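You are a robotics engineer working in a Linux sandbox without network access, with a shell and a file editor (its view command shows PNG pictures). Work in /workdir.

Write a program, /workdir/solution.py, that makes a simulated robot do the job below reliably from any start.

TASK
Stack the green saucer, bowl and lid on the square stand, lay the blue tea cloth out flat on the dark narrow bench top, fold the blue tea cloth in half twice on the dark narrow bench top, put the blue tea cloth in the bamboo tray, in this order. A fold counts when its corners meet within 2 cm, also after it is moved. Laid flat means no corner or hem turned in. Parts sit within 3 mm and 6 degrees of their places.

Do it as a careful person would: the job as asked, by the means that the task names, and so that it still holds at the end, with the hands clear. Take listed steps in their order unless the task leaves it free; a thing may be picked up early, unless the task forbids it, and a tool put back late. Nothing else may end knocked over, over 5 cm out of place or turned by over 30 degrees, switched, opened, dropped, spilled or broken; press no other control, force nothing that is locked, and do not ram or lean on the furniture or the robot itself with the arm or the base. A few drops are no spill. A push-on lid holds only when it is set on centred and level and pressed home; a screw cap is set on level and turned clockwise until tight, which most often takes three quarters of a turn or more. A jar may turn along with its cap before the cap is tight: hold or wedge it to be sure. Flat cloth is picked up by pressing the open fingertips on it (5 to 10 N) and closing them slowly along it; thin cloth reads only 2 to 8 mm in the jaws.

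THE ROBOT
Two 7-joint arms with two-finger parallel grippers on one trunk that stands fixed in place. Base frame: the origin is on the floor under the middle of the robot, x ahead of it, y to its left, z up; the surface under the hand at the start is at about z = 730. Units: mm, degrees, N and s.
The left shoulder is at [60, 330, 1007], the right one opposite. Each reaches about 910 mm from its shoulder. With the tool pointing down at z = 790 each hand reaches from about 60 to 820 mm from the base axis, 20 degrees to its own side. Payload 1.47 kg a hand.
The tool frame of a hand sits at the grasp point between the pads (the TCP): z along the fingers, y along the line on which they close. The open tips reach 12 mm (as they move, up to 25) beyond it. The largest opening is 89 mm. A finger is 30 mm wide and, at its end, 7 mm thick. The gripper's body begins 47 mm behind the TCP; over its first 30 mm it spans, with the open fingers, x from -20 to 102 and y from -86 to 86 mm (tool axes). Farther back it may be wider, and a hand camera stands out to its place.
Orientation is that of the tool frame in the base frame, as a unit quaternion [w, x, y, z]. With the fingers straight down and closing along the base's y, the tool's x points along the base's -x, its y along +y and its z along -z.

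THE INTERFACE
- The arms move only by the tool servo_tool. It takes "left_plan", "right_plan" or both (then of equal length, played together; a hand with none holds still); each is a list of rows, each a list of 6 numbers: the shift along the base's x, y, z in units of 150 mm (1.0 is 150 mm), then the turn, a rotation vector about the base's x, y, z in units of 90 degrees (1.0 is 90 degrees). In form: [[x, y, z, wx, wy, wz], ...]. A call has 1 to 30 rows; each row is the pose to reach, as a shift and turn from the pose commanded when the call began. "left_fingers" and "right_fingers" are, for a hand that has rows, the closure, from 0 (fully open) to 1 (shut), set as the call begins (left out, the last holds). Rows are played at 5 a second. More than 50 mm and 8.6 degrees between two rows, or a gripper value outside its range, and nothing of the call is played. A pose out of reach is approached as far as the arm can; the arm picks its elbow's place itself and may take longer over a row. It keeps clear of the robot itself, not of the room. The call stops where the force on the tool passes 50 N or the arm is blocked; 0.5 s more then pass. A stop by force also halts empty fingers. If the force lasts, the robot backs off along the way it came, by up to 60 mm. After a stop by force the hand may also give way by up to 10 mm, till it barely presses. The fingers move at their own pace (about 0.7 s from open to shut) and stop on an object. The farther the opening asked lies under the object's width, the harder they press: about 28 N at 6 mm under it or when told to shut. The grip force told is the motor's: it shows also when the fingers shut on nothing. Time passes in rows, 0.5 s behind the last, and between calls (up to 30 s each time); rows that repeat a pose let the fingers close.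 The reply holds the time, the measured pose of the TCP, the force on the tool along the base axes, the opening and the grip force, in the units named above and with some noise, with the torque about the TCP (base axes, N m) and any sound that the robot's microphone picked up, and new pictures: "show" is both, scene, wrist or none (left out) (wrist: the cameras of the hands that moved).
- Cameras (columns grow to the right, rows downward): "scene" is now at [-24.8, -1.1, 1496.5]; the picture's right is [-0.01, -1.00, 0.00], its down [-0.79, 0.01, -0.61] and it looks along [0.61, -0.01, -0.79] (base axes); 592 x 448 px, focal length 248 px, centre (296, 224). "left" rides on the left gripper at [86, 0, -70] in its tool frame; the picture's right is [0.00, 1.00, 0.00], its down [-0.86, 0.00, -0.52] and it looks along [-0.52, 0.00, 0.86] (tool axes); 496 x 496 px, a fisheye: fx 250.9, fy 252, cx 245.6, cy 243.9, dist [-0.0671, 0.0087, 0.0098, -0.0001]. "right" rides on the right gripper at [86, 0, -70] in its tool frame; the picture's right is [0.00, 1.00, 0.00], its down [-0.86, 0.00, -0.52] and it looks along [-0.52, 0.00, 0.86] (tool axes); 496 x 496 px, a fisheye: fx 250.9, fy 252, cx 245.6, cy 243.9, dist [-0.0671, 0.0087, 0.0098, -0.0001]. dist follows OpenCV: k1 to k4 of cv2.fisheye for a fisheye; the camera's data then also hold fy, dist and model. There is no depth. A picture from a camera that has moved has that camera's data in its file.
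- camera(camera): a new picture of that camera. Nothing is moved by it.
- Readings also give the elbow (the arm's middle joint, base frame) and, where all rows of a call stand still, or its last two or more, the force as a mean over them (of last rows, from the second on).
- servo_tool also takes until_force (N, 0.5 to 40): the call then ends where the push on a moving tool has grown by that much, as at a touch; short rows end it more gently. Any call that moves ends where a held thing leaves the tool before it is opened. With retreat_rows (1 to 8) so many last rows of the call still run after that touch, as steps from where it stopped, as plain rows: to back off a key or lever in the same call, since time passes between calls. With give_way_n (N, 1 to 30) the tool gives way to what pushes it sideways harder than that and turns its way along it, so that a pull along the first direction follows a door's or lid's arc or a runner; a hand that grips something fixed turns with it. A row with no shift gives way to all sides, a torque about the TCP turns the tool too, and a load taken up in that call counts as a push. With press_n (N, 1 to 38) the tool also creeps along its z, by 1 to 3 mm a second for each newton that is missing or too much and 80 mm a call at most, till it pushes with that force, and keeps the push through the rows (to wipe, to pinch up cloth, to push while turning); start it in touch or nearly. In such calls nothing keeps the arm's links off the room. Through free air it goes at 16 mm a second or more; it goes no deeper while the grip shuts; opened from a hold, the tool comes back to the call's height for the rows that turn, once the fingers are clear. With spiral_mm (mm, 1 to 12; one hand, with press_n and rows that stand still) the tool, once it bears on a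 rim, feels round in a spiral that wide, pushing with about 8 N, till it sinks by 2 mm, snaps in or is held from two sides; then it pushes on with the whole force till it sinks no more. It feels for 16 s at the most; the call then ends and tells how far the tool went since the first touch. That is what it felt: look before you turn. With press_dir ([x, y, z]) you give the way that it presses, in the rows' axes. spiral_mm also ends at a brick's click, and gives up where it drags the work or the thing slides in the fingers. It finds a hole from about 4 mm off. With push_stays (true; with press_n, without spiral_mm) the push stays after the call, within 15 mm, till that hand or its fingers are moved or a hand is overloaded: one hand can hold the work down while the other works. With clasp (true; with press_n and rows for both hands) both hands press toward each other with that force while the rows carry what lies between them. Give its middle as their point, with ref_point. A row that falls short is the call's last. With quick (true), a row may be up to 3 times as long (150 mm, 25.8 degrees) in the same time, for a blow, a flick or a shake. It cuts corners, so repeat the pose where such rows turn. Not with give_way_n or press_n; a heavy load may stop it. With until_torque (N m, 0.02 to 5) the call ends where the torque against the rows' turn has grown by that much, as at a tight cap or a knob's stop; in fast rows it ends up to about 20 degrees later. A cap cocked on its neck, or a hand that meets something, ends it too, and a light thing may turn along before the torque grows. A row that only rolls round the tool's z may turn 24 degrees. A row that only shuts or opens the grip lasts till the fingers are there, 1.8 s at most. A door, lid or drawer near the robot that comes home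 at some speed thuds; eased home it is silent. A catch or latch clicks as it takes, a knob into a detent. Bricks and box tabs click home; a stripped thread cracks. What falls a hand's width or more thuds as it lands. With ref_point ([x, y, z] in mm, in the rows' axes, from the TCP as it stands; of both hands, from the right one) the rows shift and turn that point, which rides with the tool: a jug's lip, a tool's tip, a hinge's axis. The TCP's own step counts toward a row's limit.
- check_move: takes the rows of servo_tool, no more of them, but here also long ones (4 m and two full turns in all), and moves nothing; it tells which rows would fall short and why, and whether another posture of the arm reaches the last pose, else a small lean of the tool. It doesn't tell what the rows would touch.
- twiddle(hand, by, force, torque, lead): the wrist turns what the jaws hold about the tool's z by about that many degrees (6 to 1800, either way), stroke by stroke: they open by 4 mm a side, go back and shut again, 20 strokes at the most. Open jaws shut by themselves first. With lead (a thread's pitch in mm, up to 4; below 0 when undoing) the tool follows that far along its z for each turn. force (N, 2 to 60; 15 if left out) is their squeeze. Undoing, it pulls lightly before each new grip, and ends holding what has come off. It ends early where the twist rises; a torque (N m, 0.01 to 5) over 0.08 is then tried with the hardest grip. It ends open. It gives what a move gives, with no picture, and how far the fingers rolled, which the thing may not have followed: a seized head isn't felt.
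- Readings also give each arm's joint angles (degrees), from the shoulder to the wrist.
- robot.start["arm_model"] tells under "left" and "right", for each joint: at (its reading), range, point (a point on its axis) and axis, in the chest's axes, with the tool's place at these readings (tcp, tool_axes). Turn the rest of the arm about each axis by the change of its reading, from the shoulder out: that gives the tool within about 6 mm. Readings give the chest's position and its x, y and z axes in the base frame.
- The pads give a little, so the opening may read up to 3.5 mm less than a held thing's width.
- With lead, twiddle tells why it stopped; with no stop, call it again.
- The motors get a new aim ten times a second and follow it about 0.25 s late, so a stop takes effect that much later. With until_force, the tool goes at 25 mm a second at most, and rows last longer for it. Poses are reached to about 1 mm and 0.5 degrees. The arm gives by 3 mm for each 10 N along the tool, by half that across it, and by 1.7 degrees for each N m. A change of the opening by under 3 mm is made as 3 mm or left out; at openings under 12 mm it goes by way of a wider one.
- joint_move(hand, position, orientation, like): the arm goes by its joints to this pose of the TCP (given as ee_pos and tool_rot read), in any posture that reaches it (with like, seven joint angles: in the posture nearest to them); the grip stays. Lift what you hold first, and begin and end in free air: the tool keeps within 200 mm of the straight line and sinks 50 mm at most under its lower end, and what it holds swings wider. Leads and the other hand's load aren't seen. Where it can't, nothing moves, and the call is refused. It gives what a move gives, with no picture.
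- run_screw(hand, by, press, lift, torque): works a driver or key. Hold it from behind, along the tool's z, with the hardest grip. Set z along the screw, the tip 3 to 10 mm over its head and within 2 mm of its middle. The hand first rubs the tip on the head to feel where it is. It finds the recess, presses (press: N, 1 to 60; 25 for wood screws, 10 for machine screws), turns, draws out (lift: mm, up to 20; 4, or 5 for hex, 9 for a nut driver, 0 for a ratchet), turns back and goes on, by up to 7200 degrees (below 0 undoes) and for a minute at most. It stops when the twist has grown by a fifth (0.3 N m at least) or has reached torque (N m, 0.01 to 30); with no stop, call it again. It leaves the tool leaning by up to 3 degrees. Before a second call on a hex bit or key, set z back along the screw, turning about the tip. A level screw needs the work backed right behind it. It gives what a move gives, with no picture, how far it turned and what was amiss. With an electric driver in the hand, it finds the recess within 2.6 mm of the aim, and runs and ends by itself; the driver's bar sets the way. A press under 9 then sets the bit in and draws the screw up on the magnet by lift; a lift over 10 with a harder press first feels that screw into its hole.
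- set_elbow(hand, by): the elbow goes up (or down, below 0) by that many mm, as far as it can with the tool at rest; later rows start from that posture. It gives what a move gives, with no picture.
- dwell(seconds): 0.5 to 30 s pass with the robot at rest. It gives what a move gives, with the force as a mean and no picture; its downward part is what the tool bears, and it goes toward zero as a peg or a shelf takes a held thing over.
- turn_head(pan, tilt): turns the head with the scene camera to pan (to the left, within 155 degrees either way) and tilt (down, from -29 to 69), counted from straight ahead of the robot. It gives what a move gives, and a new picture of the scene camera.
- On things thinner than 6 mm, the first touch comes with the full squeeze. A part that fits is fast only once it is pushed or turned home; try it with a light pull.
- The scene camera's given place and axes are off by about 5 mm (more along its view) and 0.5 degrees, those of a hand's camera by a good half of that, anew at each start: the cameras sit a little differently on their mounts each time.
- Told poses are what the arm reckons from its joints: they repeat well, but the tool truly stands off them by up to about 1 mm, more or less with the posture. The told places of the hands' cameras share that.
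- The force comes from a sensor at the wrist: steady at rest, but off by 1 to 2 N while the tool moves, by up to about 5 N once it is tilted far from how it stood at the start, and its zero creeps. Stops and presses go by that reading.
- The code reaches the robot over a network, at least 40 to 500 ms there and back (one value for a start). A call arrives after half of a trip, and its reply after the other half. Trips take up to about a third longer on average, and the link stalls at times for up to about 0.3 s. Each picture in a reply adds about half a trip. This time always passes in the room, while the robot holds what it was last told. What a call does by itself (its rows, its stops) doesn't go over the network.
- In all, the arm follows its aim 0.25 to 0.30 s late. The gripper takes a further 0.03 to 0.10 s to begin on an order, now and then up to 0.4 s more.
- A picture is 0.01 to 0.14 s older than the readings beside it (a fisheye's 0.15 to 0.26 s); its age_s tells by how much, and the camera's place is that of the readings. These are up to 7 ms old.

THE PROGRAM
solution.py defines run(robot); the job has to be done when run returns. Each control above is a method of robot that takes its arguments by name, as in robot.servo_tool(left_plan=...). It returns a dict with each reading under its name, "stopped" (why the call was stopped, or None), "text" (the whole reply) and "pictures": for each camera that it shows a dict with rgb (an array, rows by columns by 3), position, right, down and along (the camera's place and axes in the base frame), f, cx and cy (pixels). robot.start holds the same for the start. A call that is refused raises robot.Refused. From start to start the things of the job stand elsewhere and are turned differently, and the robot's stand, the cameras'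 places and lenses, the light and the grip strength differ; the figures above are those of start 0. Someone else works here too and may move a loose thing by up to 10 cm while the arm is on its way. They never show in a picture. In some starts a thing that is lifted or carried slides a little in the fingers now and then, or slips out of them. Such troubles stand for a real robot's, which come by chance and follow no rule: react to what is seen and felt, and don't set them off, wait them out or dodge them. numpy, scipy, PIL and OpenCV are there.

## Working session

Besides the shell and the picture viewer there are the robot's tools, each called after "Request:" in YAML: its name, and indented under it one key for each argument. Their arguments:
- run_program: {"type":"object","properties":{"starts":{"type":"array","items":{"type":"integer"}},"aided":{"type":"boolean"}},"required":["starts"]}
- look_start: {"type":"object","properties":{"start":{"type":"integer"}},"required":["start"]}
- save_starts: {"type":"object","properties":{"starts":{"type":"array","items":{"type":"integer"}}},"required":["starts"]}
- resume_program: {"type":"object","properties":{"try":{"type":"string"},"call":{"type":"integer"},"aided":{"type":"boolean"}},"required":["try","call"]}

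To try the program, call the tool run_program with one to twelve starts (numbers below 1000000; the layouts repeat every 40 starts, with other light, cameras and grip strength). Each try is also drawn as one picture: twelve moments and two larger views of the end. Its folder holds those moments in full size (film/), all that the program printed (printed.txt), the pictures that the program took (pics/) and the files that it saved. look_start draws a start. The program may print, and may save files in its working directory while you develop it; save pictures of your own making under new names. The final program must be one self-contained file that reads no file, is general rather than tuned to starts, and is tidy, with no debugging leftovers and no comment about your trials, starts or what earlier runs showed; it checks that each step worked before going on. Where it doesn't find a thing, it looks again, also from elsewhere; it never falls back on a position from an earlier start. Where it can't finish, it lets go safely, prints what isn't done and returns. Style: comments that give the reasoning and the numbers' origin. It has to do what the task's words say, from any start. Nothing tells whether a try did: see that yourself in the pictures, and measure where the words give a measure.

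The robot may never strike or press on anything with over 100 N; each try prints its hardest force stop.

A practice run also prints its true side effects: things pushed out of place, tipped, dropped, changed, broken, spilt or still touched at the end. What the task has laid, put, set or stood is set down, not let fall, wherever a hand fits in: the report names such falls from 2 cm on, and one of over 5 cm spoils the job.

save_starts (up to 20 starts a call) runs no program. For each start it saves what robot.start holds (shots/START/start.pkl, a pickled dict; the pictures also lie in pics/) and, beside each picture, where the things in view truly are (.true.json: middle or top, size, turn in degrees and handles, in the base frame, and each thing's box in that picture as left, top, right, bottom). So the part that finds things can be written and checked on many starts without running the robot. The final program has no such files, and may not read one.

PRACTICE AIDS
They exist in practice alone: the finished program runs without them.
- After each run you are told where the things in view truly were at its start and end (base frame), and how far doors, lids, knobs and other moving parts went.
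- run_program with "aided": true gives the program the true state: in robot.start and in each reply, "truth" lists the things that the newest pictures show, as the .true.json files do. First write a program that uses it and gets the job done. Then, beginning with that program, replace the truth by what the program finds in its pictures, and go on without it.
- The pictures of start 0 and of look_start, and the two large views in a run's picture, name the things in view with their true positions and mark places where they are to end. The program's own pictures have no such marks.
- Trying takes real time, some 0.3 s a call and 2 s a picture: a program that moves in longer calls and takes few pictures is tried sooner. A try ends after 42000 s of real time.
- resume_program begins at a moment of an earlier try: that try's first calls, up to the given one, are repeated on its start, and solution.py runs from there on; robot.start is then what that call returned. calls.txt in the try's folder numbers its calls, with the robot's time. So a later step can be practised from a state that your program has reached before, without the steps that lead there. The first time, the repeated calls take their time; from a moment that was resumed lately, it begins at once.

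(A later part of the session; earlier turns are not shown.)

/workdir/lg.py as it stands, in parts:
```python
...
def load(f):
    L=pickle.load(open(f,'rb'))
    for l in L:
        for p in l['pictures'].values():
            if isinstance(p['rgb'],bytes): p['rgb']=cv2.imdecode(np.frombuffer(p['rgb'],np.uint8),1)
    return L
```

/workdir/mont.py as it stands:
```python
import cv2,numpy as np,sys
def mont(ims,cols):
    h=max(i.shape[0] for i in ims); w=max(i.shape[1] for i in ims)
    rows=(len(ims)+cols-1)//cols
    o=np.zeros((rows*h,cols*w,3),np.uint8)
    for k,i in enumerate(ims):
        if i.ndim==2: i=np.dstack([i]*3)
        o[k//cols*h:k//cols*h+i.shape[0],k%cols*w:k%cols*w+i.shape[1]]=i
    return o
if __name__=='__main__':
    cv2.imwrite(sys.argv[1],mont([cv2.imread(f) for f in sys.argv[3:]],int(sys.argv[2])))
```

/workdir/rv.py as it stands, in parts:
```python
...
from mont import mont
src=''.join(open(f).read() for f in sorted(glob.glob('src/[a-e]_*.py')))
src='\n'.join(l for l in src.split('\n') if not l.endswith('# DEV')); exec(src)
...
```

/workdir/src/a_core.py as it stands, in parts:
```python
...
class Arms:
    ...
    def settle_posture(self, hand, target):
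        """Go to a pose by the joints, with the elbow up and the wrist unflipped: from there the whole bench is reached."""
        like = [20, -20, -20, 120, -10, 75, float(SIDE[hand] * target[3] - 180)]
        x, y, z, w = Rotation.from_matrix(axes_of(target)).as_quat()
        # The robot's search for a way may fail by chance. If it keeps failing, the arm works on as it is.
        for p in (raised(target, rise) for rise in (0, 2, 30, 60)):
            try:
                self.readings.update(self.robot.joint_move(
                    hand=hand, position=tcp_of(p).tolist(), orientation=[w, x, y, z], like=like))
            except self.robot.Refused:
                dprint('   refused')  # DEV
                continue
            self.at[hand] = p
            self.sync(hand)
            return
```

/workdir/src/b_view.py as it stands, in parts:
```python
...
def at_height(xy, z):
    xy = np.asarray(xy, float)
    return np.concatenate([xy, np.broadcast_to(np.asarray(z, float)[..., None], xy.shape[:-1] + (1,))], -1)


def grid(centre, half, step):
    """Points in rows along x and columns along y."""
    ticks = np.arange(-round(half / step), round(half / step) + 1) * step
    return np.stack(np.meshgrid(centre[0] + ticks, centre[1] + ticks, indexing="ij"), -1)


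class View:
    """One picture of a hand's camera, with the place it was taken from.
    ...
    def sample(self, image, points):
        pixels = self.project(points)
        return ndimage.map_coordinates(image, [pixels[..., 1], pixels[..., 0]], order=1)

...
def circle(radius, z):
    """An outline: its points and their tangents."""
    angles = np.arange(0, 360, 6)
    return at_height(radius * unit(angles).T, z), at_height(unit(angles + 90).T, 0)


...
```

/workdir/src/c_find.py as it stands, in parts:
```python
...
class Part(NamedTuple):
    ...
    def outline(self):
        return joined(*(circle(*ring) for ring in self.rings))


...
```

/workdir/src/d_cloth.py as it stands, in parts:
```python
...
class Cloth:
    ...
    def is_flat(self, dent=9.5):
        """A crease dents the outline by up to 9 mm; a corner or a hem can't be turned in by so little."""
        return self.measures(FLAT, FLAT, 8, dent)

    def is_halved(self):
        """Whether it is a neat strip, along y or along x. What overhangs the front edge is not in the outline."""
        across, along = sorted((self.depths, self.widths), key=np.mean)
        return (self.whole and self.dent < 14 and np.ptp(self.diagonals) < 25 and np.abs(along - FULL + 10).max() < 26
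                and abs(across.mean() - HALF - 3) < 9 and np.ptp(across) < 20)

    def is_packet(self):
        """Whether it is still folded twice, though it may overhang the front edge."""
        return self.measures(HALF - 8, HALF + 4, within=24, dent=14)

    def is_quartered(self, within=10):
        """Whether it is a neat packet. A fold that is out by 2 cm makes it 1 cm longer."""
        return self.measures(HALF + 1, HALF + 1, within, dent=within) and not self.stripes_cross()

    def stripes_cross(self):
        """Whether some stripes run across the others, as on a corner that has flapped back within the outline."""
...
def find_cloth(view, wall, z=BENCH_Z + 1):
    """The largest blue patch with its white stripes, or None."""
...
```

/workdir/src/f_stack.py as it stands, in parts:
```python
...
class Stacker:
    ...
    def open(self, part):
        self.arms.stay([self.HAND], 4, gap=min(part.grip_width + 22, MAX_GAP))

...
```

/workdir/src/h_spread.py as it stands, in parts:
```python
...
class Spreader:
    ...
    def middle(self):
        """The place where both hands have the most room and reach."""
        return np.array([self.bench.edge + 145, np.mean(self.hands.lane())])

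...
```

Request:
run_program:
  starts: [2007,2009,2016,2017,2018,2019,2020,2021,2022,2027,2030,2032]

```text
start 2007: the program ran to its end; ended at 716 s after 305 calls; force stops 0; side effects: none; picture: runs/087_start2007/film.png
truly, at the start (base frame, mm): square brewing stand middle [561.0, 273.0, 737.0], turned 167.0 degrees; green saucer middle [544.0, 406.0, 739.0], turned 86.0 degrees; brewing bowl middle [437.0, 424.0, 753.0], turned 61.0 degrees; brewing bowl lid middle [374.0, 246.0, 743.0], turned 68.0 degrees; blue tea cloth middle [604.0, 49.0, 749.0], its own corners [[589.0, 2.0, 731.0], [596.0, 115.0, 731.0], [607.0, 71.0, 773.0], [619.0, -71.0, 731.0]], 24% lying open; dark narrow bench top top [524.0, -265.0, 730.0], turned -90.0 degrees; cloth tray top [500.0, -255.0, 735.0], turned -90.0 degrees; bamboo tray middle [500.0, -255.0, 739.0], turned -90.0 degrees; upper lantern storey middle [410.0, -455.0, 750.0], turned -90.0 degrees
truly, at the end (base frame, mm): square brewing stand middle [561.0, 273.0, 737.0], turned 167.0 degrees; green saucer middle [561.0, 272.0, 748.0], turned 46.0 degrees; brewing bowl middle [562.0, 273.0, 767.0], turned 61.0 degrees; brewing bowl lid middle [561.0, 273.0, 797.0], turned 68.0 degrees; blue tea cloth middle [502.0, -259.0, 738.0], its own corners [[565.0, -189.0, 738.0], [566.0, -194.0, 736.0], [567.0, -197.0, 736.0], [563.0, -194.0, 736.0]], 27% lying open; dark narrow bench top top [524.0, -265.0, 730.0], turned -90.0 degrees; cloth tray top [500.0, -255.0, 735.0], turned -90.0 degrees; upper lantern storey middle [410.0, -455.0, 750.0], turned -90.0 degrees; bamboo tray middle [500.0, -255.0, 739.0], turned -90.0 degrees; lantern floor middle [410.0, -555.0, 745.0], turned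 -90.0 degrees; large lantern roof middle [535.0, -500.0, 753.0], turned -90.0 degrees; finished pagoda lantern middle [677.0, -530.0, 869.0], turned -90.0 degrees; lotus bud middle [427.0, 712.0, 796.0], turned -90.0 degrees; frog finial middle [400.0, -670.0, 746.0], turned -90.0 degrees; small pink petal middle [288.0, 697.0, 769.0], turned 0.0 degrees; lantern plinth middle [539.0, -680.0, 748.0], turned -90.0 degrees
The job is done.

start 2009: the program ran to its end; ended at 4499 s after 1820 calls; force stops 0; side effects: none; picture: runs/087_start2009/film.png
truly, at the start (base frame, mm): square brewing stand middle [678.0, 211.0, 737.0], turned 95.0 degrees; green saucer middle [724.0, 374.0, 739.0], turned -124.0 degrees; brewing bowl middle [523.0, 362.0, 753.0], turned 172.0 degrees; brewing bowl lid middle [522.0, 214.0, 743.0], turned 133.0 degrees; blue tea cloth middle [675.0, 5.0, 747.0], its own corners [[670.0, -41.0, 731.0], [666.0, 62.0, 731.0], [746.0, 94.0, 731.0], [693.0, -123.0, 731.0]], 31% lying open; dark narrow bench top top [624.0, -265.0, 730.0], turned -90.0 degrees; cloth tray top [600.0, -255.0, 735.0], turned -90.0 degrees; bamboo tray middle [600.0, -255.0, 739.0], turned -90.0 degrees; upper lantern storey middle [510.0, -455.0, 750.0], turned -90.0 degrees; large lantern roof middle [635.0, -500.0, 753.0], turned -90.0 degrees; lantern floor middle [510.0, -555.0, 745.0], turned -90.0 degrees
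truly, at the end (base frame, mm): square brewing stand middle [678.0, 211.0, 737.0], turned 95.0 degrees; green saucer middle [678.0, 211.0, 748.0], turned -124.0 degrees; brewing bowl middle [678.0, 211.0, 767.0], turned 172.0 degrees; brewing bowl lid middle [678.0, 212.0, 797.0], turned 133.0 degrees; blue tea cloth middle [605.0, -15.0, 733.0], its own corners [[668.0, -75.0, 743.0], [676.0, -74.0, 733.0], [672.0, -75.0, 733.0], [673.0, -76.0, 731.0]], 26% lying open; dark narrow bench top top [624.0, -265.0, 730.0], turned -90.0 degrees; cloth tray top [600.0, -256.0, 735.0], turned -90.0 degrees; upper lantern storey middle [510.0, -455.0, 750.0], turned -90.0 degrees; lantern floor middle [510.0, -555.0, 745.0], turned -90.0 degrees; bamboo tray middle [600.0, -256.0, 739.0], turned -90.0 degrees; large lantern roof middle [635.0, -500.0, 753.0], turned -90.0 degrees; small pink petal middle [388.0, 697.0, 769.0], turned 0.0 degrees; lotus bud middle [527.0, 713.0, 796.0], turned -90.0 degrees; frog finial middle [500.0, -670.0, 746.0], turned -90.0 degrees; small pink petal middle [458.0, 731.0, 769.0], turned 0.0 degrees; finished pagoda lantern middle [778.0, -530.0, 869.0], turned -90.0 degrees
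The folds are not neat; laying the cloth flat again.
Spreading the cloth: the arms would meet; looking again.
The folds are not neat; laying the cloth flat again.
Spreading the cloth: the fingers caught nothing; looking again.
Spreading the cloth: the fingers caught nothing; looking again.
Spreading the cloth: the fingers caught nothing; looking again.
Spreading the cloth: the fingers caught nothing; looking again.
Spreading the cloth: the fingers caught nothing; looking again.
Spreading the cloth: the fingers caught nothing; looking again.
Spreading the cloth: the fingers caught nothing; looking again.
Spreading the cloth: the fingers caught nothing; looking again.
Spreading the cloth: the fingers caught nothing; looking again.
Spreading the cloth: the fingers caught nothing; looking again.
The folds are not neat; laying the cloth flat again.
The folds are not neat; laying the cloth flat again.
Stopping: the cloth's folds did not come out neat.
Not done: fold the cloth twice; put the cloth in the tray.

start 2016: the program ran to its end; ended at 935 s after 419 calls; force stops 0; side effects: none; picture: runs/087_start2016/film.png
truly, at the start (base frame, mm): square brewing stand middle [609.0, 273.0, 737.0], turned -177.0 degrees; green saucer middle [660.0, 442.0, 739.0], turned 154.0 degrees; brewing bowl middle [453.0, 468.0, 753.0], turned -109.0 degrees; brewing bowl lid middle [383.0, 367.0, 743.0], turned -16.0 degrees; blue tea cloth middle [561.0, 37.0, 747.0], its own corners [[567.0, -11.0, 731.0], [539.0, 88.0, 730.0], [646.0, 116.0, 731.0], [591.0, -78.0, 731.0]], 31% lying open; dark narrow bench top top [524.0, -215.0, 730.0], turned -90.0 degrees; cloth tray top [500.0, -205.0, 735.0], turned -90.0 degrees; lotus bud middle [427.0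, 763.0, 796.0], turned -90.0 degrees; small pink petal middle [288.0, 747.0, 769.0], turned 0.0 degrees; bamboo tray middle [500.0, -205.0, 739.0], turned -90.0 degrees; small pink petal middle [358.0, 781.0, 769.0], turned 0.0 degrees; small pink petal middle [288.0, 815.0, 769.0], turned 0.0 degrees; small pink petal middle [358.0, 849.0, 769.0], turned 0.0 degrees; petal rack middle [353.0, 815.0, 740.0], turned -90.0 degrees; small pink petal middle [288.0, 883.0, 769.0], turned 0.0 degrees; seed pod middle [428.0, 875.0, 771.0], turned 90.0 degrees
truly, at the end (base frame, mm): square brewing stand middle [609.0, 273.0, 737.0], turned -177.0 degrees; green saucer middle [610.0, 273.0, 748.0], turned -141.0 degrees; brewing bowl middle [610.0, 274.0, 767.0], turned -109.0 degrees; brewing bowl lid middle [609.0, 274.0, 797.0], turned -15.0 degrees; blue tea cloth middle [503.0, -207.0, 738.0], its own corners [[563.0, -146.0, 736.0], [562.0, -138.0, 742.0], [569.0, -142.0, 742.0], [569.0, -146.0, 736.0]], 26% lying open; dark narrow bench top top [524.0, -215.0, 730.0], turned -90.0 degrees; cloth tray top [500.0, -205.0, 735.0], turned -90.0 degrees; upper lantern storey middle [410.0, -405.0, 750.0], turned -90.0 degrees; lantern floor middle [410.0, -505.0, 745.0], turned -90.0 degrees; large lantern roof middle [535.0, -450.0, 753.0], turned -90.0 degrees; bamboo tray middle [500.0, -205.0, 739.0], turned -90.0 degrees; finished pagoda lantern middle [678.0, -480.0, 869.0], turned -90.0 degrees; frog finial middle [400.0, -620.0, 746.0], turned -90.0 degrees; lantern plinth middle [540.0, -630.0, 748.0], turned -90.0 degrees; lotus bud middle [427.0, 763.0, 796.0], turned -90.0 degrees; red candle middle [410.0, -740.0, 742.0], turned -90.0 degrees
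Spreading the cloth: stopped in row 18 (right hand): the held thing left the tool; the commanded pose is now the measured one; looking again.
The job is done.

start 2017: the program ran to its end; ended at 609 s after 304 calls; force stops 0; side effects: none; picture: runs/087_start2017/film.png
truly, at the start (base frame, mm): square brewing stand middle [572.0, 254.0, 737.0], turned 31.0 degrees; green saucer middle [604.0, 427.0, 739.0], turned 78.0 degrees; brewing bowl middle [405.0, 380.0, 753.0], turned 19.0 degrees; brewing bowl lid middle [383.0, 149.0, 743.0], turned -162.0 degrees; blue tea cloth middle [542.0, 0.0, 746.0], its own corners [[549.0, -44.0, 731.0], [512.0, 57.0, 731.0], [573.0, 97.0, 731.0], [598.0, -124.0, 731.0]], 32% lying open; dark narrow bench top top [524.0, -265.0, 730.0], turned -90.0 degrees; cloth tray top [500.0, -255.0, 735.0], turned -90.0 degrees; bamboo tray middle [500.0, -255.0, 739.0], turned -90.0 degrees; upper lantern storey middle [410.0, -455.0, 750.0], turned -90.0 degrees
truly, at the end (base frame, mm): square brewing stand middle [572.0, 254.0, 737.0], turned 31.0 degrees; green saucer middle [572.0, 255.0, 748.0], turned 78.0 degrees; brewing bowl middle [573.0, 255.0, 767.0], turned 19.0 degrees; brewing bowl lid middle [572.0, 255.0, 797.0], turned -162.0 degrees; blue tea cloth middle [501.0, -259.0, 738.0], its own corners [[572.0, -197.0, 736.0], [561.0, -196.0, 736.0], [563.0, -187.0, 742.0], [565.0, -192.0, 738.0]], 27% lying open; dark narrow bench top top [524.0, -265.0, 730.0], turned -90.0 degrees; cloth tray top [500.0, -255.0, 735.0], turned -90.0 degrees; upper lantern storey middle [410.0, -455.0, 750.0], turned -90.0 degrees; bamboo tray middle [500.0, -255.0, 739.0], turned -90.0 degrees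; lantern floor middle [410.0, -555.0, 745.0], turned -90.0 degrees; large lantern roof middle [535.0, -500.0, 753.0], turned -90.0 degrees; finished pagoda lantern middle [678.0, -530.0, 869.0], turned -90.0 degrees; lotus bud middle [427.0, 713.0, 796.0], turned -90.0 degrees; frog finial middle [400.0, -670.0, 746.0], turned -90.0 degrees; small pink petal middle [288.0, 697.0, 769.0], turned 0.0 degrees; lantern plinth middle [540.0, -680.0, 748.0], turned -90.0 degrees
The job is done.

start 2018: the program ran to its end; ended at 515 s after 268 calls; force stops 0; side effects: none; picture: runs/087_start2018/film.png
truly, at the start (base frame, mm): square brewing stand middle [717.0, 273.0, 737.0], turned 72.0 degrees; green saucer middle [683.0, 423.0, 739.0], turned -141.0 degrees; brewing bowl middle [520.0, 423.0, 753.0], turned 111.0 degrees; brewing bowl lid middle [483.0, 314.0, 743.0], turned 177.0 degrees; blue tea cloth middle [661.0, 57.0, 746.0], its own corners [[624.0, 13.0, 731.0], [641.0, 124.0, 731.0], [756.0, 126.0, 731.0], [667.0, -67.0, 731.0]], 32% lying open; dark narrow bench top top [624.0, -215.0, 730.0], turned -90.0 degrees; cloth tray top [600.0, -205.0, 735.0], turned -90.0 degrees; bamboo tray middle [600.0, -205.0, 739.0], turned -90.0 degrees; upper lantern storey middle [510.0, -405.0, 750.0], turned -90.0 degrees
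truly, at the end (base frame, mm): square brewing stand middle [717.0, 273.0, 737.0], turned 72.0 degrees; green saucer middle [717.0, 273.0, 748.0], turned -141.0 degrees; brewing bowl middle [717.0, 272.0, 767.0], turned 114.0 degrees; brewing bowl lid middle [717.0, 272.0, 797.0], turned 176.0 degrees; blue tea cloth middle [599.0, -207.0, 738.0], its own corners [[661.0, -137.0, 738.0], [664.0, -144.0, 737.0], [665.0, -143.0, 736.0], [654.0, -134.0, 739.0]], 27% lying open; dark narrow bench top top [624.0, -215.0, 730.0], turned -90.0 degrees; cloth tray top [600.0, -205.0, 735.0], turned -90.0 degrees; upper lantern storey middle [510.0, -405.0, 750.0], turned -90.0 degrees; lantern floor middle [510.0, -505.0, 745.0], turned -90.0 degrees; large lantern roof middle [635.0, -450.0, 753.0], turned -90.0 degrees; frog finial middle [500.0, -620.0, 746.0], turned -90.0 degrees; bamboo tray middle [600.0, -205.0, 739.0], turned -90.0 degrees; finished pagoda lantern middle [778.0, -480.0, 869.0], turned -90.0 degrees; lantern plinth middle [640.0, -630.0, 748.0], turned -90.0 degrees; small pink petal middle [388.0, 747.0, 769.0], turned 0.0 degrees; lotus bud middle [527.0, 763.0, 796.0], turned -90.0 degrees
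The job is done.

start 2019: the program ran to its end; ended at 523 s after 258 calls; force stops 0; side effects: none; picture: runs/087_start2019/film.png
truly, at the start (base frame, mm): square brewing stand middle [527.0, 270.0, 737.0], turned 154.0 degrees; green saucer middle [593.0, 427.0, 739.0], turned -41.0 degrees; brewing bowl middle [472.0, 437.0, 753.0], turned -167.0 degrees; brewing bowl lid middle [387.0, 337.0, 743.0], turned -55.0 degrees; blue tea cloth middle [616.0, 57.0, 747.0], its own corners [[601.0, 7.0, 731.0], [590.0, 117.0, 731.0], [721.0, 119.0, 731.0], [605.0, -67.0, 731.0]], 33% lying open; dark narrow bench top top [574.0, -215.0, 730.0], turned -90.0 degrees; cloth tray top [550.0, -205.0, 735.0], turned -90.0 degrees; bamboo tray middle [550.0, -205.0, 739.0], turned -90.0 degrees
truly, at the end (base frame, mm): square brewing stand middle [527.0, 270.0, 737.0], turned 154.0 degrees; green saucer middle [527.0, 270.0, 748.0], turned -81.0 degrees; brewing bowl middle [527.0, 271.0, 767.0], turned -167.0 degrees; brewing bowl lid middle [526.0, 270.0, 797.0], turned -55.0 degrees; blue tea cloth middle [551.0, -207.0, 738.0], its own corners [[616.0, -140.0, 738.0], [614.0, -143.0, 737.0], [614.0, -142.0, 736.0], [610.0, -137.0, 738.0]], 26% lying open; dark narrow bench top top [574.0, -215.0, 730.0], turned -90.0 degrees; cloth tray top [550.0, -205.0, 735.0], turned -90.0 degrees; upper lantern storey middle [460.0, -405.0, 750.0], turned -90.0 degrees; lantern floor middle [460.0, -505.0, 745.0], turned -90.0 degrees; large lantern roof middle [585.0, -450.0, 753.0], turned -90.0 degrees; bamboo tray middle [550.0, -205.0, 739.0], turned -90.0 degrees; frog finial middle [450.0, -620.0, 746.0], turned -90.0 degrees; finished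 pagoda lantern middle [728.0, -480.0, 869.0], turned -90.0 degrees; lantern plinth middle [590.0, -630.0, 748.0], turned -90.0 degrees; lotus bud middle [477.0, 763.0, 796.0], turned -90.0 degrees; small pink petal middle [338.0, 747.0, 769.0], turned 0.0 degrees
The job is done.

start 2020: the program ran to its end; ended at 594 s after 268 calls; force stops 0; side effects: none; picture: runs/087_start2020/film.png
truly, at the start (base frame, mm): square brewing stand middle [619.0, 232.0, 737.0], turned 30.0 degrees; green saucer middle [666.0, 395.0, 739.0], turned -108.0 degrees; brewing bowl middle [515.0, 417.0, 753.0], turned 65.0 degrees; brewing bowl lid middle [465.0, 155.0, 743.0], turned 62.0 degrees; blue tea cloth middle [548.0, 33.0, 747.0], its own corners [[547.0, -13.0, 731.0], [526.0, 88.0, 731.0], [595.0, 132.0, 731.0], [593.0, -97.0, 731.0]], 34% lying open; dark narrow bench top top [574.0, -265.0, 730.0], turned -90.0 degrees; cloth tray top [550.0, -255.0, 735.0], turned -90.0 degrees; bamboo tray middle [550.0, -255.0, 739.0], turned -90.0 degrees; upper lantern storey middle [460.0, -455.0, 750.0], turned -90.0 degrees
truly, at the end (base frame, mm): square brewing stand middle [619.0, 232.0, 737.0], turned 30.0 degrees; green saucer middle [619.0, 231.0, 748.0], turned -108.0 degrees; brewing bowl middle [619.0, 232.0, 767.0], turned 64.0 degrees; brewing bowl lid middle [620.0, 232.0, 797.0], turned 57.0 degrees; blue tea cloth middle [555.0, -258.0, 738.0], its own corners [[623.0, -193.0, 738.0], [620.0, -195.0, 737.0], [621.0, -194.0, 736.0], [616.0, -189.0, 739.0]], 26% lying open; dark narrow bench top top [574.0, -265.0, 730.0], turned -90.0 degrees; cloth tray top [550.0, -255.0, 735.0], turned -90.0 degrees; upper lantern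 storey middle [460.0, -455.0, 750.0], turned -90.0 degrees; lantern floor middle [460.0, -555.0, 745.0], turned -90.0 degrees; bamboo tray middle [550.0, -255.0, 739.0], turned -90.0 degrees; large lantern roof middle [585.0, -500.0, 753.0], turned -90.0 degrees; lotus bud middle [477.0, 713.0, 796.0], turned -90.0 degrees; frog finial middle [450.0, -670.0, 746.0], turned -90.0 degrees; finished pagoda lantern middle [728.0, -530.0, 869.0], turned -90.0 degrees; small pink petal middle [338.0, 697.0, 769.0], turned 0.0 degrees; small pink petal middle [408.0, 731.0, 769.0], turned 0.0 degrees
The job is done.

start 2021: the program ran to its end; ended at 643 s after 280 calls; force stops 0; side effects: none; picture: runs/087_start2021/film.png
truly, at the start (base frame, mm): square brewing stand middle [568.0, 308.0, 737.0], turned 66.0 degrees; green saucer middle [569.0, 467.0, 739.0], turned -79.0 degrees; brewing bowl middle [384.0, 395.0, 753.0], turned -31.0 degrees; brewing bowl lid middle [370.0, 127.0, 743.0], turned 80.0 degrees; blue tea cloth middle [607.0, 5.0, 747.0], its own corners [[606.0, -50.0, 731.0], [589.0, 57.0, 731.0], [666.0, 96.0, 731.0], [645.0, -112.0, 731.0]], 30% lying open; dark narrow bench top top [524.0, -265.0, 730.0], turned -90.0 degrees; cloth tray top [500.0, -255.0, 735.0], turned -90.0 degrees; bamboo tray middle [500.0, -255.0, 739.0], turned -90.0 degrees; lotus bud middle [427.0, 713.0, 796.0], turned -90.0 degrees
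truly, at the end (base frame, mm): square brewing stand middle [568.0, 308.0, 737.0], turned 66.0 degrees; green saucer middle [567.0, 308.0, 748.0], turned -79.0 degrees; brewing bowl middle [568.0, 308.0, 767.0], turned -31.0 degrees; brewing bowl lid middle [567.0, 309.0, 797.0], turned 80.0 degrees; blue tea cloth middle [503.0, -257.0, 738.0], its own corners [[573.0, -195.0, 736.0], [566.0, -196.0, 736.0], [564.0, -189.0, 738.0], [570.0, -194.0, 738.0]], 26% lying open; dark narrow bench top top [524.0, -265.0, 730.0], turned -90.0 degrees; cloth tray top [500.0, -255.0, 735.0], turned -90.0 degrees; upper lantern storey middle [410.0, -455.0, 750.0], turned -90.0 degrees; lantern floor middle [410.0, -555.0, 745.0], turned -90.0 degrees; bamboo tray middle [500.0, -255.0, 739.0], turned -90.0 degrees; large lantern roof middle [535.0, -500.0, 753.0], turned -90.0 degrees; finished pagoda lantern middle [678.0, -530.0, 869.0], turned -90.0 degrees; lotus bud middle [427.0, 713.0, 796.0], turned -90.0 degrees; frog finial middle [400.0, -670.0, 746.0], turned -90.0 degrees; small pink petal middle [288.0, 697.0, 769.0], turned 0.0 degrees; lantern plinth middle [540.0, -680.0, 748.0], turned -90.0 degrees
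The job is done.

start 2022: the program ran to its end; ended at 698 s after 340 calls; force stops 0; side effects: none; picture: runs/087_start2022/film.png
truly, at the start (base frame, mm): square brewing stand middle [596.0, 267.0, 737.0], turned 0.0 degrees; green saucer middle [550.0, 438.0, 739.0], turned 115.0 degrees; brewing bowl middle [390.0, 368.0, 753.0], turned -15.0 degrees; brewing bowl lid middle [392.0, 137.0, 743.0], turned -140.0 degrees; blue tea cloth middle [548.0, 68.0, 747.0], its own corners [[555.0, 22.0, 731.0], [527.0, 125.0, 730.0], [627.0, 146.0, 731.0], [572.0, -47.0, 731.0]], 30% lying open; dark narrow bench top top [524.0, -215.0, 730.0], turned -90.0 degrees; cloth tray top [500.0, -205.0, 735.0], turned -90.0 degrees; bamboo tray middle [500.0, -205.0, 739.0], turned -90.0 degrees; upper lantern storey middle [410.0, -405.0, 750.0], turned -90.0 degrees; large lantern roof middle [535.0, -450.0, 753.0], turned -90.0 degrees; lantern floor middle [410.0, -505.0, 745.0], turned -90.0 degrees; finished pagoda lantern middle [677.0, -480.0, 869.0], turned -90.0 degrees
truly, at the end (base frame, mm): square brewing stand middle [596.0, 267.0, 737.0], turned 0.0 degrees; green saucer middle [596.0, 265.0, 748.0], turned 118.0 degrees; brewing bowl middle [596.0, 265.0, 767.0], turned -15.0 degrees; brewing bowl lid middle [596.0, 266.0, 797.0], turned -140.0 degrees; blue tea cloth middle [502.0, -209.0, 738.0], its own corners [[571.0, -148.0, 737.0], [564.0, -148.0, 736.0], [566.0, -138.0, 745.0], [557.0, -155.0, 743.0]], 27% lying open; dark narrow bench top top [524.0, -215.0, 730.0], turned -90.0 degrees; cloth tray top [500.0, -206.0, 735.0], turned -90.0 degrees; upper lantern storey middle [410.0, -405.0, 750.0], turned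 -90.0 degrees; lantern floor middle [410.0, -505.0, 745.0], turned -90.0 degrees; large lantern roof middle [535.0, -450.0, 753.0], turned -90.0 degrees; bamboo tray middle [500.0, -206.0, 739.0], turned -90.0 degrees; finished pagoda lantern middle [677.0, -480.0, 869.0], turned -90.0 degrees; frog finial middle [400.0, -620.0, 746.0], turned -90.0 degrees; lantern plinth middle [539.0, -630.0, 748.0], turned -90.0 degrees; lotus bud middle [427.0, 762.0, 796.0], turned -90.0 degrees; red candle middle [410.0, -740.0, 742.0], turned -90.0 degrees
The job is done.

start 2027: the program ran to its end; ended at 552 s after 281 calls; force stops 0; side effects: none; picture: runs/087_start2027/film.png
truly, at the start (base frame, mm): square brewing stand middle [726.0, 199.0, 737.0], turned -67.0 degrees; green saucer middle [769.0, 401.0, 739.0], turned 50.0 degrees; brewing bowl middle [622.0, 358.0, 753.0], turned -130.0 degrees; brewing bowl lid middle [569.0, 234.0, 743.0], turned -73.0 degrees; blue tea cloth middle [777.0, 59.0, 745.0], its own corners [[768.0, 7.0, 731.0], [742.0, 120.0, 731.0], [881.0, 114.0, 731.0], [793.0, -67.0, 731.0]], 30% lying open; dark narrow bench top top [724.0, -265.0, 730.0], turned -90.0 degrees; cloth tray top [700.0, -255.0, 735.0], turned -90.0 degrees
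truly, at the end (base frame, mm): square brewing stand middle [726.0, 199.0, 737.0], turned -67.0 degrees; green saucer middle [725.0, 198.0, 748.0], turned 45.0 degrees; brewing bowl middle [726.0, 199.0, 767.0], turned -130.0 degrees; brewing bowl lid middle [726.0, 198.0, 797.0], turned -73.0 degrees; blue tea cloth middle [701.0, -258.0, 738.0], its own corners [[766.0, -191.0, 737.0], [765.0, -193.0, 736.0], [764.0, -192.0, 736.0], [759.0, -185.0, 738.0]], 27% lying open; dark narrow bench top top [724.0, -265.0, 730.0], turned -90.0 degrees; cloth tray top [700.0, -255.0, 735.0], turned -90.0 degrees; upper lantern storey middle [610.0, -455.0, 750.0], turned -90.0 degrees; lantern floor middle [610.0, -555.0, 745.0], turned -90.0 degrees; small pink petal middle [488.0, 697.0, 769.0], turned 0.0 degrees; bamboo tray middle [700.0, -255.0, 739.0], turned -90.0 degrees; frog finial middle [600.0, -670.0, 746.0], turned -90.0 degrees; lotus bud middle [627.0, 712.0, 796.0], turned -90.0 degrees; large lantern roof middle [735.0, -500.0, 753.0], turned -90.0 degrees; small pink petal middle [558.0, 731.0, 769.0], turned 0.0 degrees
The job is done.

start 2030: the program ran to its end; ended at 1052 s after 484 calls; force stops 0; side effects: none; picture: runs/087_start2030/film.png
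truly, at the start (base frame, mm): square brewing stand middle [675.0, 307.0, 737.0], turned -91.0 degrees; green saucer middle [582.0, 443.0, 739.0], turned -45.0 degrees; brewing bowl middle [434.0, 436.0, 753.0], turned -58.0 degrees; brewing bowl lid middle [551.0, 240.0, 743.0], turned -24.0 degrees; blue tea cloth middle [694.0, 115.0, 746.0], its own corners [[684.0, 54.0, 731.0], [655.0, 166.0, 731.0], [728.0, 217.0, 731.0], [751.0, -11.0, 731.0]], 34% lying open; dark narrow bench top top [624.0, -215.0, 730.0], turned -90.0 degrees; cloth tray top [600.0, -205.0, 735.0], turned -90.0 degrees; bamboo tray middle [600.0, -205.0, 739.0], turned -90.0 degrees; upper lantern storey middle [510.0, -405.0, 750.0], turned -90.0 degrees
truly, at the end (base frame, mm): square brewing stand middle [675.0, 307.0, 737.0], turned -91.0 degrees; green saucer middle [675.0, 307.0, 748.0], turned -45.0 degrees; brewing bowl middle [675.0, 307.0, 767.0], turned -58.0 degrees; brewing bowl lid middle [674.0, 308.0, 797.0], turned -24.0 degrees; blue tea cloth middle [602.0, -207.0, 738.0], its own corners [[670.0, -145.0, 737.0], [665.0, -145.0, 736.0], [663.0, -135.0, 737.0], [668.0, -142.0, 737.0]], 27% lying open; dark narrow bench top top [624.0, -215.0, 730.0], turned -90.0 degrees; cloth tray top [600.0, -205.0, 735.0], turned -90.0 degrees; upper lantern storey middle [510.0, -405.0, 750.0], turned -90.0 degrees; lantern floor middle [510.0, -505.0, 745.0], turned -90.0 degrees; large lantern roof middle [635.0, -450.0, 753.0], turned -90.0 degrees; frog finial middle [500.0, -620.0, 746.0], turned -90.0 degrees; bamboo tray middle [600.0, -205.0, 739.0], turned -90.0 degrees; finished pagoda lantern middle [778.0, -480.0, 869.0], turned -90.0 degrees; lantern plinth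 middle [640.0, -630.0, 748.0], turned -90.0 degrees; small pink petal middle [388.0, 747.0, 769.0], turned 0.0 degrees; lotus bud middle [527.0, 763.0, 796.0], turned -90.0 degrees
Spreading the cloth: the fingers caught nothing; looking again.
The job is done.

start 2032: the program ran to its end; ended at 629 s after 285 calls; force stops 0; side effects: none; picture: runs/087_start2032/film.png
truly, at the start (base frame, mm): square brewing stand middle [548.0, 199.0, 737.0], turned 180.0 degrees; green saucer middle [670.0, 455.0, 739.0], turned -135.0 degrees; brewing bowl middle [524.0, 510.0, 753.0], turned 169.0 degrees; brewing bowl lid middle [522.0, 413.0, 743.0], turned 60.0 degrees; blue tea cloth middle [741.0, 97.0, 746.0], its own corners [[746.0, 45.0, 731.0], [696.0, 150.0, 731.0], [823.0, 196.0, 731.0], [768.0, -33.0, 731.0]], 36% lying open; dark narrow bench top top [674.0, -165.0, 730.0], turned -90.0 degrees; cloth tray top [650.0, -155.0, 735.0], turned -90.0 degrees; bamboo tray middle [650.0, -155.0, 739.0], turned -90.0 degrees; upper lantern storey middle [560.0, -355.0, 750.0], turned -90.0 degrees; lotus bud middle [577.0, 813.0, 796.0], turned -90.0 degrees; small pink petal middle [438.0, 797.0, 769.0], turned 0.0 degrees
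truly, at the end (base frame, mm): square brewing stand middle [550.0, 199.0, 737.0], turned -180.0 degrees; green saucer middle [550.0, 199.0, 748.0], turned -135.0 degrees; brewing bowl middle [550.0, 198.0, 767.0], turned 169.0 degrees; brewing bowl lid middle [549.0, 198.0, 797.0], turned 61.0 degrees; blue tea cloth middle [650.0, -157.0, 738.0], its own corners [[713.0, -87.0, 737.0], [715.0, -94.0, 737.0], [715.0, -92.0, 736.0], [708.0, -82.0, 738.0]], 27% lying open; dark narrow bench top top [674.0, -165.0, 730.0], turned -90.0 degrees; cloth tray top [650.0, -155.0, 735.0], turned -90.0 degrees; upper lantern storey middle [560.0, -355.0, 750.0], turned -90.0 degrees; lantern floor middle [560.0, -455.0, 745.0], turned -90.0 degrees; frog finial middle [550.0, -570.0, 746.0], turned -90.0 degrees; large lantern roof middle [685.0, -400.0, 753.0], turned -90.0 degrees; bamboo tray middle [650.0, -155.0, 739.0], turned -90.0 degrees; red candle middle [560.0, -690.0, 742.0], turned -90.0 degrees; lantern plinth middle [690.0, -580.0, 748.0], turned -90.0 degrees
The job is done.
```

```bash
cd /workdir; cat uv.py; ls runs/087_start2009; ls runs/087_start2009/pics | wc -l; ls runs/087_start2009/pics | head -5; cat runs/087_start2009/pics/010*.json | head -c 900; head -5 runs/087_start2009/calls.txt
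```

```text
# uv.py run_dir cols size picnumbers... : pictures of an unaided run
import sys,cv2,glob,numpy as np
from mont import mont
d=sys.argv[1]; cols,size=map(int,sys.argv[2:4]); ims=[]
F={int(f.split('/')[-1].split('_')[0]):f for f in glob.glob('runs/%s/pics/*.png'%d) if 'scene' not in f}
for a in sys.argv[4:]:
    ks=[k for k in sorted(F) if int(a.split('-')[0])<=k<=int(a.split('-')[-1])]
    for k in ks:
        im=cv2.resize(cv2.imread(F[k])[20:340,86:406],(size,size),interpolation=cv2.INTER_CUBIC); cv2.putText(im,str(k),(4,16),0,.5,(0,255,255),1); ims.append(im)
cv2.imwrite('v/a.png',mont(ims,cols))
calls.txt
film
film.png
pics
printed.txt
solution.py
392
000_left.json
000_left.png
000_right.json
000_right.png
000_scene.json
1 1.6 s servo_tool
2 4.2 s joint_move
3 8.5 s joint_move
4 8.7 s camera
5 11.3 s servo_toolcat: 'runs/087_start2009/pics/010*.json': No such file or directory
```

```bash
cd /workdir && cat > ur.py <<'E'
# ur.py run_dir wall [from to]: replay the cloth's measurement on an unaided run's high pictures; ur.py run wall -v cols size nums...
import sys,cv2,glob,json,numpy as np
from mont import mont
src=''.join(open(f).read() for f in sorted(glob.glob('src/[a-e]_*.py')))
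exec('\n'.join(l for l in src.split('\n') if not l.endswith('# DEV')))
d,wall=sys.argv[1],float(sys.argv[2])
F={int(f.split('/')[-1].split('_')[0]):f for f in glob.glob('runs/%s/pics/*.png'%d) if 'scene' not in f}
def view(k):
    p=json.load(open(F[k][:-3]+'json')); p['rgb']=cv2.imread(F[k])[...,::-1]
    return p
if __name__=='__main__':
  if sys.argv[3]=='-v':
    cols,size=map(int,sys.argv[4:6]); ims=[]
    for k in map(int,sys.argv[6:]):
        v=View(view(k)); c=find_cloth(v,wall,732); half=np.ptp(c.outline,axis=0).max()/2+25
        G=grid(c.middle,half,2*half/size)[::-1,::-1]
        im=np.dstack([v.sample(v.rgb[...,i],at_height(G,c.z)) for i in (2,1,0)]).clip(0,255).astype(np.uint8)[:size,:size].copy()
        for p in c.outline[::3]:
            q=(c.middle+half-p)*size/(2*half); cv2.circle(im,(int(q[1]),int(q[0])),0,(0,0,255),1)
        cv2.putText(im,'%d'%k,(4,14),0,.45,(0,255,255),1); ims.append(im)
    cv2.imwrite('v/a.png',mont(ims,cols))
  else:
    for k in sorted(F):
        if not int(sys.argv[3])<=k<=int(sys.argv[4]) or (len(sys.argv)>5 and sys.argv[5] not in F[k]): continue
        p=view(k)
        if p['position'][2]<1000: continue
        c=find_cloth(View(p),wall,733 if 'right' in F[k] else 731)
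        if c: print(k,F[k].split('_')[-1][0],c.middle.round(),'d %.0f %.0f w %.0f %.0f dd %.0f dent %.1f yaw %.0f'%(*c.depths,*c.widths,np.ptp(c.diagonals),c.dent,c.yaw),'F'*bool(c.is_flat())+'H'*bool(c.is_halved())+'P'*bool(c.is_packet())+'Q'*bool(c.is_quartered()),'X'*bool(c.is_packet() and c.stripes_cross()))
E
ls runs/087_start2009/pics | sed -n '7,10p'; cat runs/087_start2009/pics/$(ls runs/087_start2009/pics | sed -n '7p') | tr -d ' \n'; echo; python3 ur.py 087_start2009 847 0 2000 right
```

```text
005_left.json
005_left.png
007_right.json
007_right.png
{"position":[380.2,243.9,1095.0],"right":[-1.0,0.0002,0.0006],"down":[0.0006,0.854,0.5203],"along":[-0.0004,0.5203,-0.854],"f":250.9,"cx":245.6,"cy":243.9,"fy":252.0,"dist":[-0.0671,0.0087,0.0098,-0.0001],"model":"fisheye","age_s":0.206}
0 r [644.  -9.] d 89 160 w 20 211 dd 79 dent 19.1 yaw -36  
238 r [520. -10.] d 142 142 w 288 277 dd 2 dent 5.3 yaw -0 H 
249 r [535. -17.] d 256 271 w 144 141 dd 10 dent 3.2 yaw 5 H 
257 r [535. -17.] d 261 269 w 142 141 dd 0 dent 2.7 yaw 1 H 
282 r [603. -18.] d 142 149 w 146 142 dd 0 dent 3.6 yaw 5 PQ 
285 r [603. -59.] d 158 133 w 39 37 dd 22 dent 10.7 yaw 2  
295 r [465. -18.] d 112 131 w 142 148 dd 12 dent 3.0 yaw 8 P 
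298 r [461. -57.] d 97 137 w 46 46 dd 17 dent 12.0 yaw 8  
454 r [512. -88.] d 106 131 w 46 116 dd 14 dent 8.4 yaw -32  
815 r [520. -13.] d 143 142 w 285 283 dd 0 dent 6.0 yaw -0 H 
825 r [532. -21.] d 261 262 w 144 140 dd 7 dent 4.2 yaw 2 H 
849 r [604. -18.] d 140 153 w 144 141 dd 3 dent 4.0 yaw 3 P 
1118 r [562. -81.] d 99 67 w 73 89 dd 38 dent 10.8 yaw -15  
1423 r [518. -12.] d 143 142 w 285 284 dd 1 dent 10.6 yaw 0 H 
1433 r [533. -17.] d 261 266 w 143 141 dd 16 dent 7.8 yaw 5 H 
1442 r [533. -17.] d 264 264 w 143 141 dd 8 dent 8.0 yaw 2 H 
1465 r [597. -15.] d 142 149 w 146 143 dd 3 dent 4.9 yaw 5 PQ 
1468 r [596. -57.] d 133 149 w 43 29 dd 18 dent 9.5 yaw 1  
1478 r [465. -17.] d 112 131 w 143 149 dd 12 dent 5.9 yaw 8 P 
1481 r [461. -57.] d 100 134 w 38 46 dd 4 dent 8.9 yaw 8  
1853 r [518. -15.] d 144 143 w 284 285 dd 3 dent 6.6 yaw 1 H 
1862 r [534. -22.] d 259 268 w 145 142 dd 11 dent 4.1 yaw 4 H 
1870 r [534. -22.] d 261 267 w 145 142 dd 5 dent 5.0 yaw 2 H 
1893 r [604. -16.] d 142 151 w 145 143 dd 1 dent 5.7 yaw 3 P 
```

```bash
cd /workdir && python3 ur.py 087_start2009 847 -v 4 370 257 282 295 849 1465 1478 1870 1893
```

```text
(no output)
```

View /workdir/v/a.png

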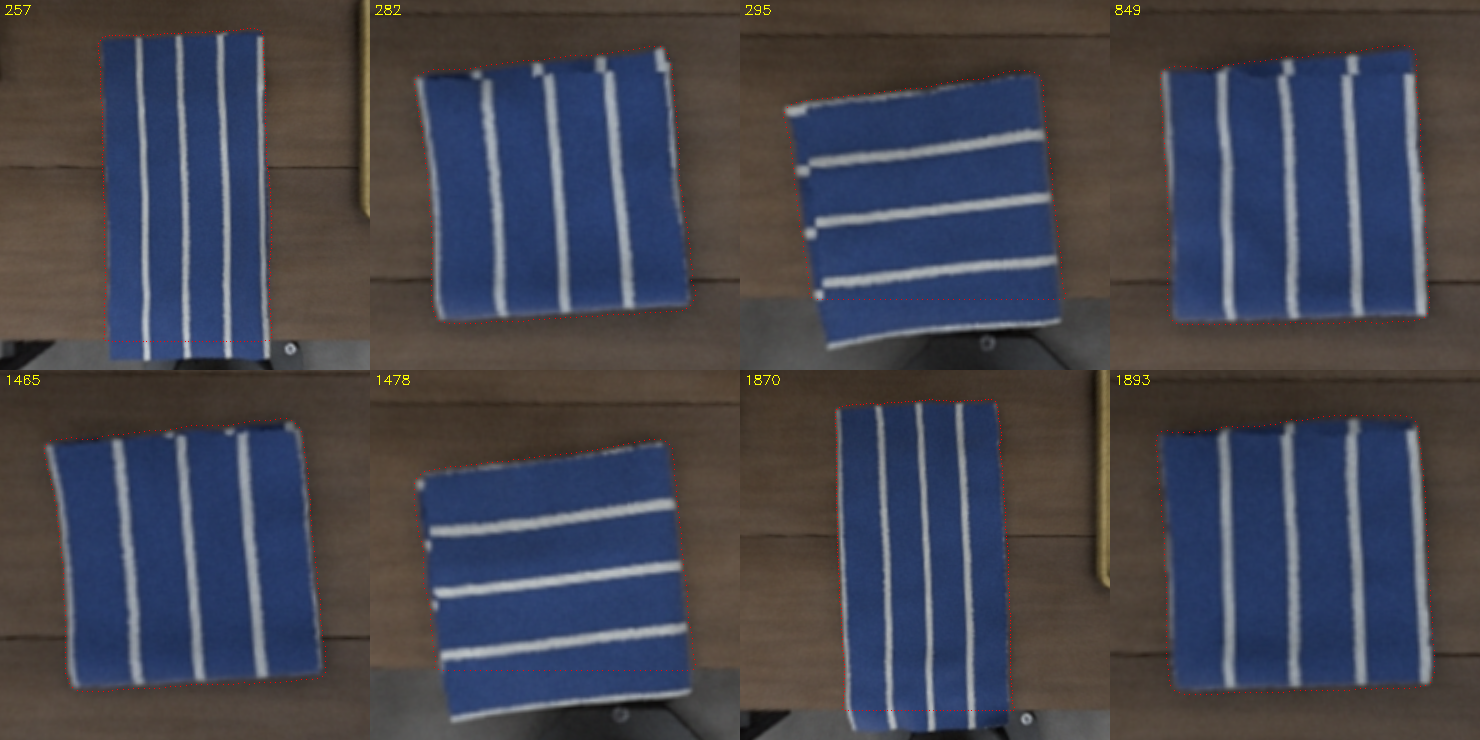

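```bash
cd /workdir && for r in 085 086; do for d in runs/${r}_start*; do grep -A2 ' over  ' $d/dev.txt | grep -A1 see | grep -v '^--' | paste - - | sed -E 's/.*SPREAD ([0-9.]+) \|/\1/' | tr '\n' ';' | sed "s|^|${d:5} |"; echo; done; done; for s in 2007:747 2016:747 2017:747 2018:847 2019:797 2020:797 2021:747 2022:747 2027:947 2030:847 2032:897; do echo ${s%:*} $(python3 ur.py 087_start${s%:*} ${s#*:} 100 2000 right | grep ' P' | sed -E 's/ r \[[^]]*\]//' | tr '\n' '|'); done
```

```text
085_start240 8.2 d 142 143 w 146 143 dent 5.3	   over -121.6 yaw 1.6;4.2 d 141 142 w 145 140 dent 4.0	   over -124.5 yaw -0.7;
085_start244 95.5 d 143 142 w 142 141 dent 3.3	   over -121.6 yaw 2.6;
085_start245 8.1 d 140 146 w 143 139 dent 3.5	   over -126.2 yaw 1.6;
085_start249 31.9 d 137 155 w 148 142 dent 10.0	  !! SPOILT;9.2 d 140 148 w 145 140 dent 4.7	   over -131.4 yaw 0.6;
085_start250 15.6 d 143 146 w 146 138 dent 3.8	   over -127.9 yaw 3.0;
085_start251 8.8 d 143 145 w 143 141 dent 4.9	   over -128.0 yaw -0.8;
085_start280 5.1 d 144 140 w 145 139 dent 3.8	   over -126.1 yaw -0.3;
085_start284 5.9 d 146 142 w 144 142 dent 4.4	   over -124.2 yaw -3.2;
085_start285 10.5 d 140 140 w 144 140 dent 4.4	   over -125.3 yaw -1.2;
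085_start289 5.7 d 146 143 w 144 142 dent 3.1	   over -124.9 yaw -3.3;
085_start290 16.1 d 144 139 w 143 139 dent 4.9	   over -124.2 yaw -2.4;
085_start291 13.5 d 150 147 w 146 142 dent 5.0	   over -128.9 yaw -4.4;
086_start321 10.8 d 142 144 w 146 137 dent 4.6	   over -131.1 yaw 1.6;
086_start322 5.1 d 142 143 w 145 140 dent 3.3	   over -123.4 yaw -1.7;
086_start323 6.2 d 142 143 w 144 142 dent 3.6	   over -133.1 yaw 4.0;
086_start326 28.3 d 141 144 w 145 139 dent 4.0	   over -126.8 yaw 2.7;
086_start333 5.4 d 142 143 w 145 139 dent 3.3	   over -125.6 yaw -1.9;
086_start335 9.4 d 145 144 w 147 140 dent 3.8	   over -128.8 yaw 2.8;
086_start364 10.6 d 143 144 w 145 139 dent 4.3	   over -122.6 yaw 4.2;
086_start367 8.3 d 141 144 w 143 142 dent 4.9	   over -125.1 yaw 8.1;
086_start368 11.5 d 140 144 w 144 139 dent 4.1	   over -128.5 yaw 5.6;
086_start372 4.2 d 141 142 w 144 139 dent 3.2	   over -122.5 yaw 1.5;
086_start374 3.0 d 141 144 w 146 138 dent 4.3	   over -129.8 yaw 2.4;
086_start395 16.3 d 140 145 w 143 140 dent 3.3	   over -128.2 yaw 4.0;
2007 281 d 143 144 w 146 140 dd 2 dent 4.2 yaw 4 PQ |295 d 115 136 w 141 145 dd 15 dent 4.7 yaw 9 P |309 d 126 125 w 144 143 dd 3 dent 3.3 yaw -1 P |340 d 146 145 w 145 148 dd 2 dent 5.2 yaw 1 PQ |343 d 146 144 w 144 146 dd 2 dent 5.1 yaw 2 PQ |
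2016 405 d 140 141 w 143 140 dd 7 dent 4.1 yaw 8 PQ |417 d 120 134 w 140 137 dd 3 dent 3.4 yaw 4 P |430 d 121 125 w 140 137 dd 2 dent 3.3 yaw 0 P |460 d 144 141 w 142 149 dd 1 dent 8.2 yaw 0 PQ |463 d 144 140 w 141 145 dd 3 dent 7.7 yaw 1 PQ |
2017 280 d 139 145 w 143 138 dd 0 dent 4.1 yaw 4 PQ |293 d 115 132 w 139 145 dd 13 dent 3.2 yaw 8 P |306 d 125 123 w 140 144 dd 2 dent 2.5 yaw -1 P |337 d 146 143 w 142 152 dd 1 dent 7.8 yaw 1 P |340 d 145 143 w 141 149 dd 4 dent 7.3 yaw 2 PQ |
2018 239 d 144 146 w 145 140 dd 2 dent 4.8 yaw 2 PQ |252 d 112 132 w 141 143 dd 18 dent 7.0 yaw 10 P |265 d 123 119 w 143 141 dd 3 dent 4.7 yaw -2 P |296 d 140 140 w 143 147 dd 2 dent 8.3 yaw 2 PQ |299 d 141 139 w 140 147 dd 5 dent 9.9 yaw 3 PQ |
2019 231 d 144 145 w 146 140 dd 0 dent 3.9 yaw 2 PQ |244 d 113 135 w 144 141 dd 9 dent 3.4 yaw 7 P |257 d 123 124 w 142 141 dd 4 dent 3.2 yaw -1 P |289 d 142 141 w 142 145 dd 0 dent 5.7 yaw 2 PQ |292 d 141 140 w 141 143 dd 3 dent 5.6 yaw 3 PQ |
2020 241 d 142 144 w 143 139 dd 2 dent 3.8 yaw 2 PQ |255 d 115 137 w 140 142 dd 15 dent 3.9 yaw 9 P |268 d 126 124 w 141 141 dd 3 dent 3.0 yaw -1 P |299 d 139 140 w 143 144 dd 0 dent 5.5 yaw 0 PQ |302 d 138 140 w 140 144 dd 4 dent 5.3 yaw 1 PQ |
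2021 257 d 138 141 w 141 138 dd 2 dent 3.9 yaw 3 PQ |270 d 117 134 w 141 137 dd 9 dent 2.6 yaw 6 P |283 d 123 122 w 140 138 dd 2 dent 3.1 yaw -1 P |314 d 141 141 w 139 146 dd 2 dent 8.1 yaw -1 PQ |317 d 140 142 w 138 145 dd 1 dent 6.9 yaw -0 PQ |
2022 319 d 143 144 w 146 138 dd 2 dent 3.9 yaw 3 PQ |332 d 114 134 w 140 144 dd 13 dent 3.2 yaw 8 P |345 d 121 121 w 142 143 dd 4 dent 2.9 yaw -1 P |375 d 144 146 w 143 154 dd 3 dent 10.4 yaw 0 P |379 d 144 146 w 142 151 dd 3 dent 6.8 yaw 0 P |
2027 245 d 143 147 w 147 139 dd 2 dent 5.7 yaw 1 PQ |258 d 118 138 w 143 143 dd 12 dent 4.8 yaw 8 P |271 d 123 122 w 143 142 dd 2 dent 3.1 yaw -1 P |303 d 140 140 w 144 146 dd 1 dent 4.6 yaw 3 PQ |306 d 140 141 w 143 145 dd 4 dent 4.8 yaw 4 PQ |
2030 471 d 139 141 w 139 137 dd 2 dent 3.4 yaw -2 PQ |484 d 116 136 w 139 140 dd 14 dent 4.6 yaw 8 P |496 d 125 123 w 140 139 dd 2 dent 4.0 yaw -1 P |526 d 139 143 w 141 149 dd 2 dent 10.0 yaw 0 P |529 d 139 143 w 139 148 dd 1 dent 6.6 yaw 1 PQ |
2032 251 d 141 143 w 145 137 dd 1 dent 5.0 yaw 2 PQ |264 d 138 124 w 142 141 dd 8 dent 5.1 yaw -5 P |277 d 124 122 w 142 141 dd 0 dent 5.0 yaw -0 P |308 d 138 141 w 142 150 dd 1 dent 5.1 yaw 2 PQ |312 d 138 141 w 141 148 dd 4 dent 5.2 yaw 3 PQ |
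```

```bash
cd /workdir; python3 ur.py 087_start2009 847 850 1423 left | awk '{print $1}' | tr '\n' ' ' | tee ks.txt; echo; python3 ur.py 087_start2009 847 -v 8 190 $(cat ks.txt | cut -d' ' -f1-40); grep -h -A3 'PAIRS.*| d 1[34]' runs/08[56]_*/dev.txt | grep -h 'over' | awk '$2<50{printf "%s ",$4}'
```

```text
853 865 878 889 901 913 932 951 968 984 1000 1017 1033 1049 1066 1089 1102 1122 1148 1156 1180 1188 1202 1229 1242 1254 1282 1290 1315 1341 1365 1378 1390 1402 1404 1406 
1.1 -2.3 2.8 5.4 -5.4 4.8 5.0 -7.3 -6.5 -6.1 0.2 -5.1 -5.3 -6.0 5.5 -1.2 5.5 4.9 -4.4 4.0 2.7 4.3 5.9 1.6 5.5 -5.8 
```

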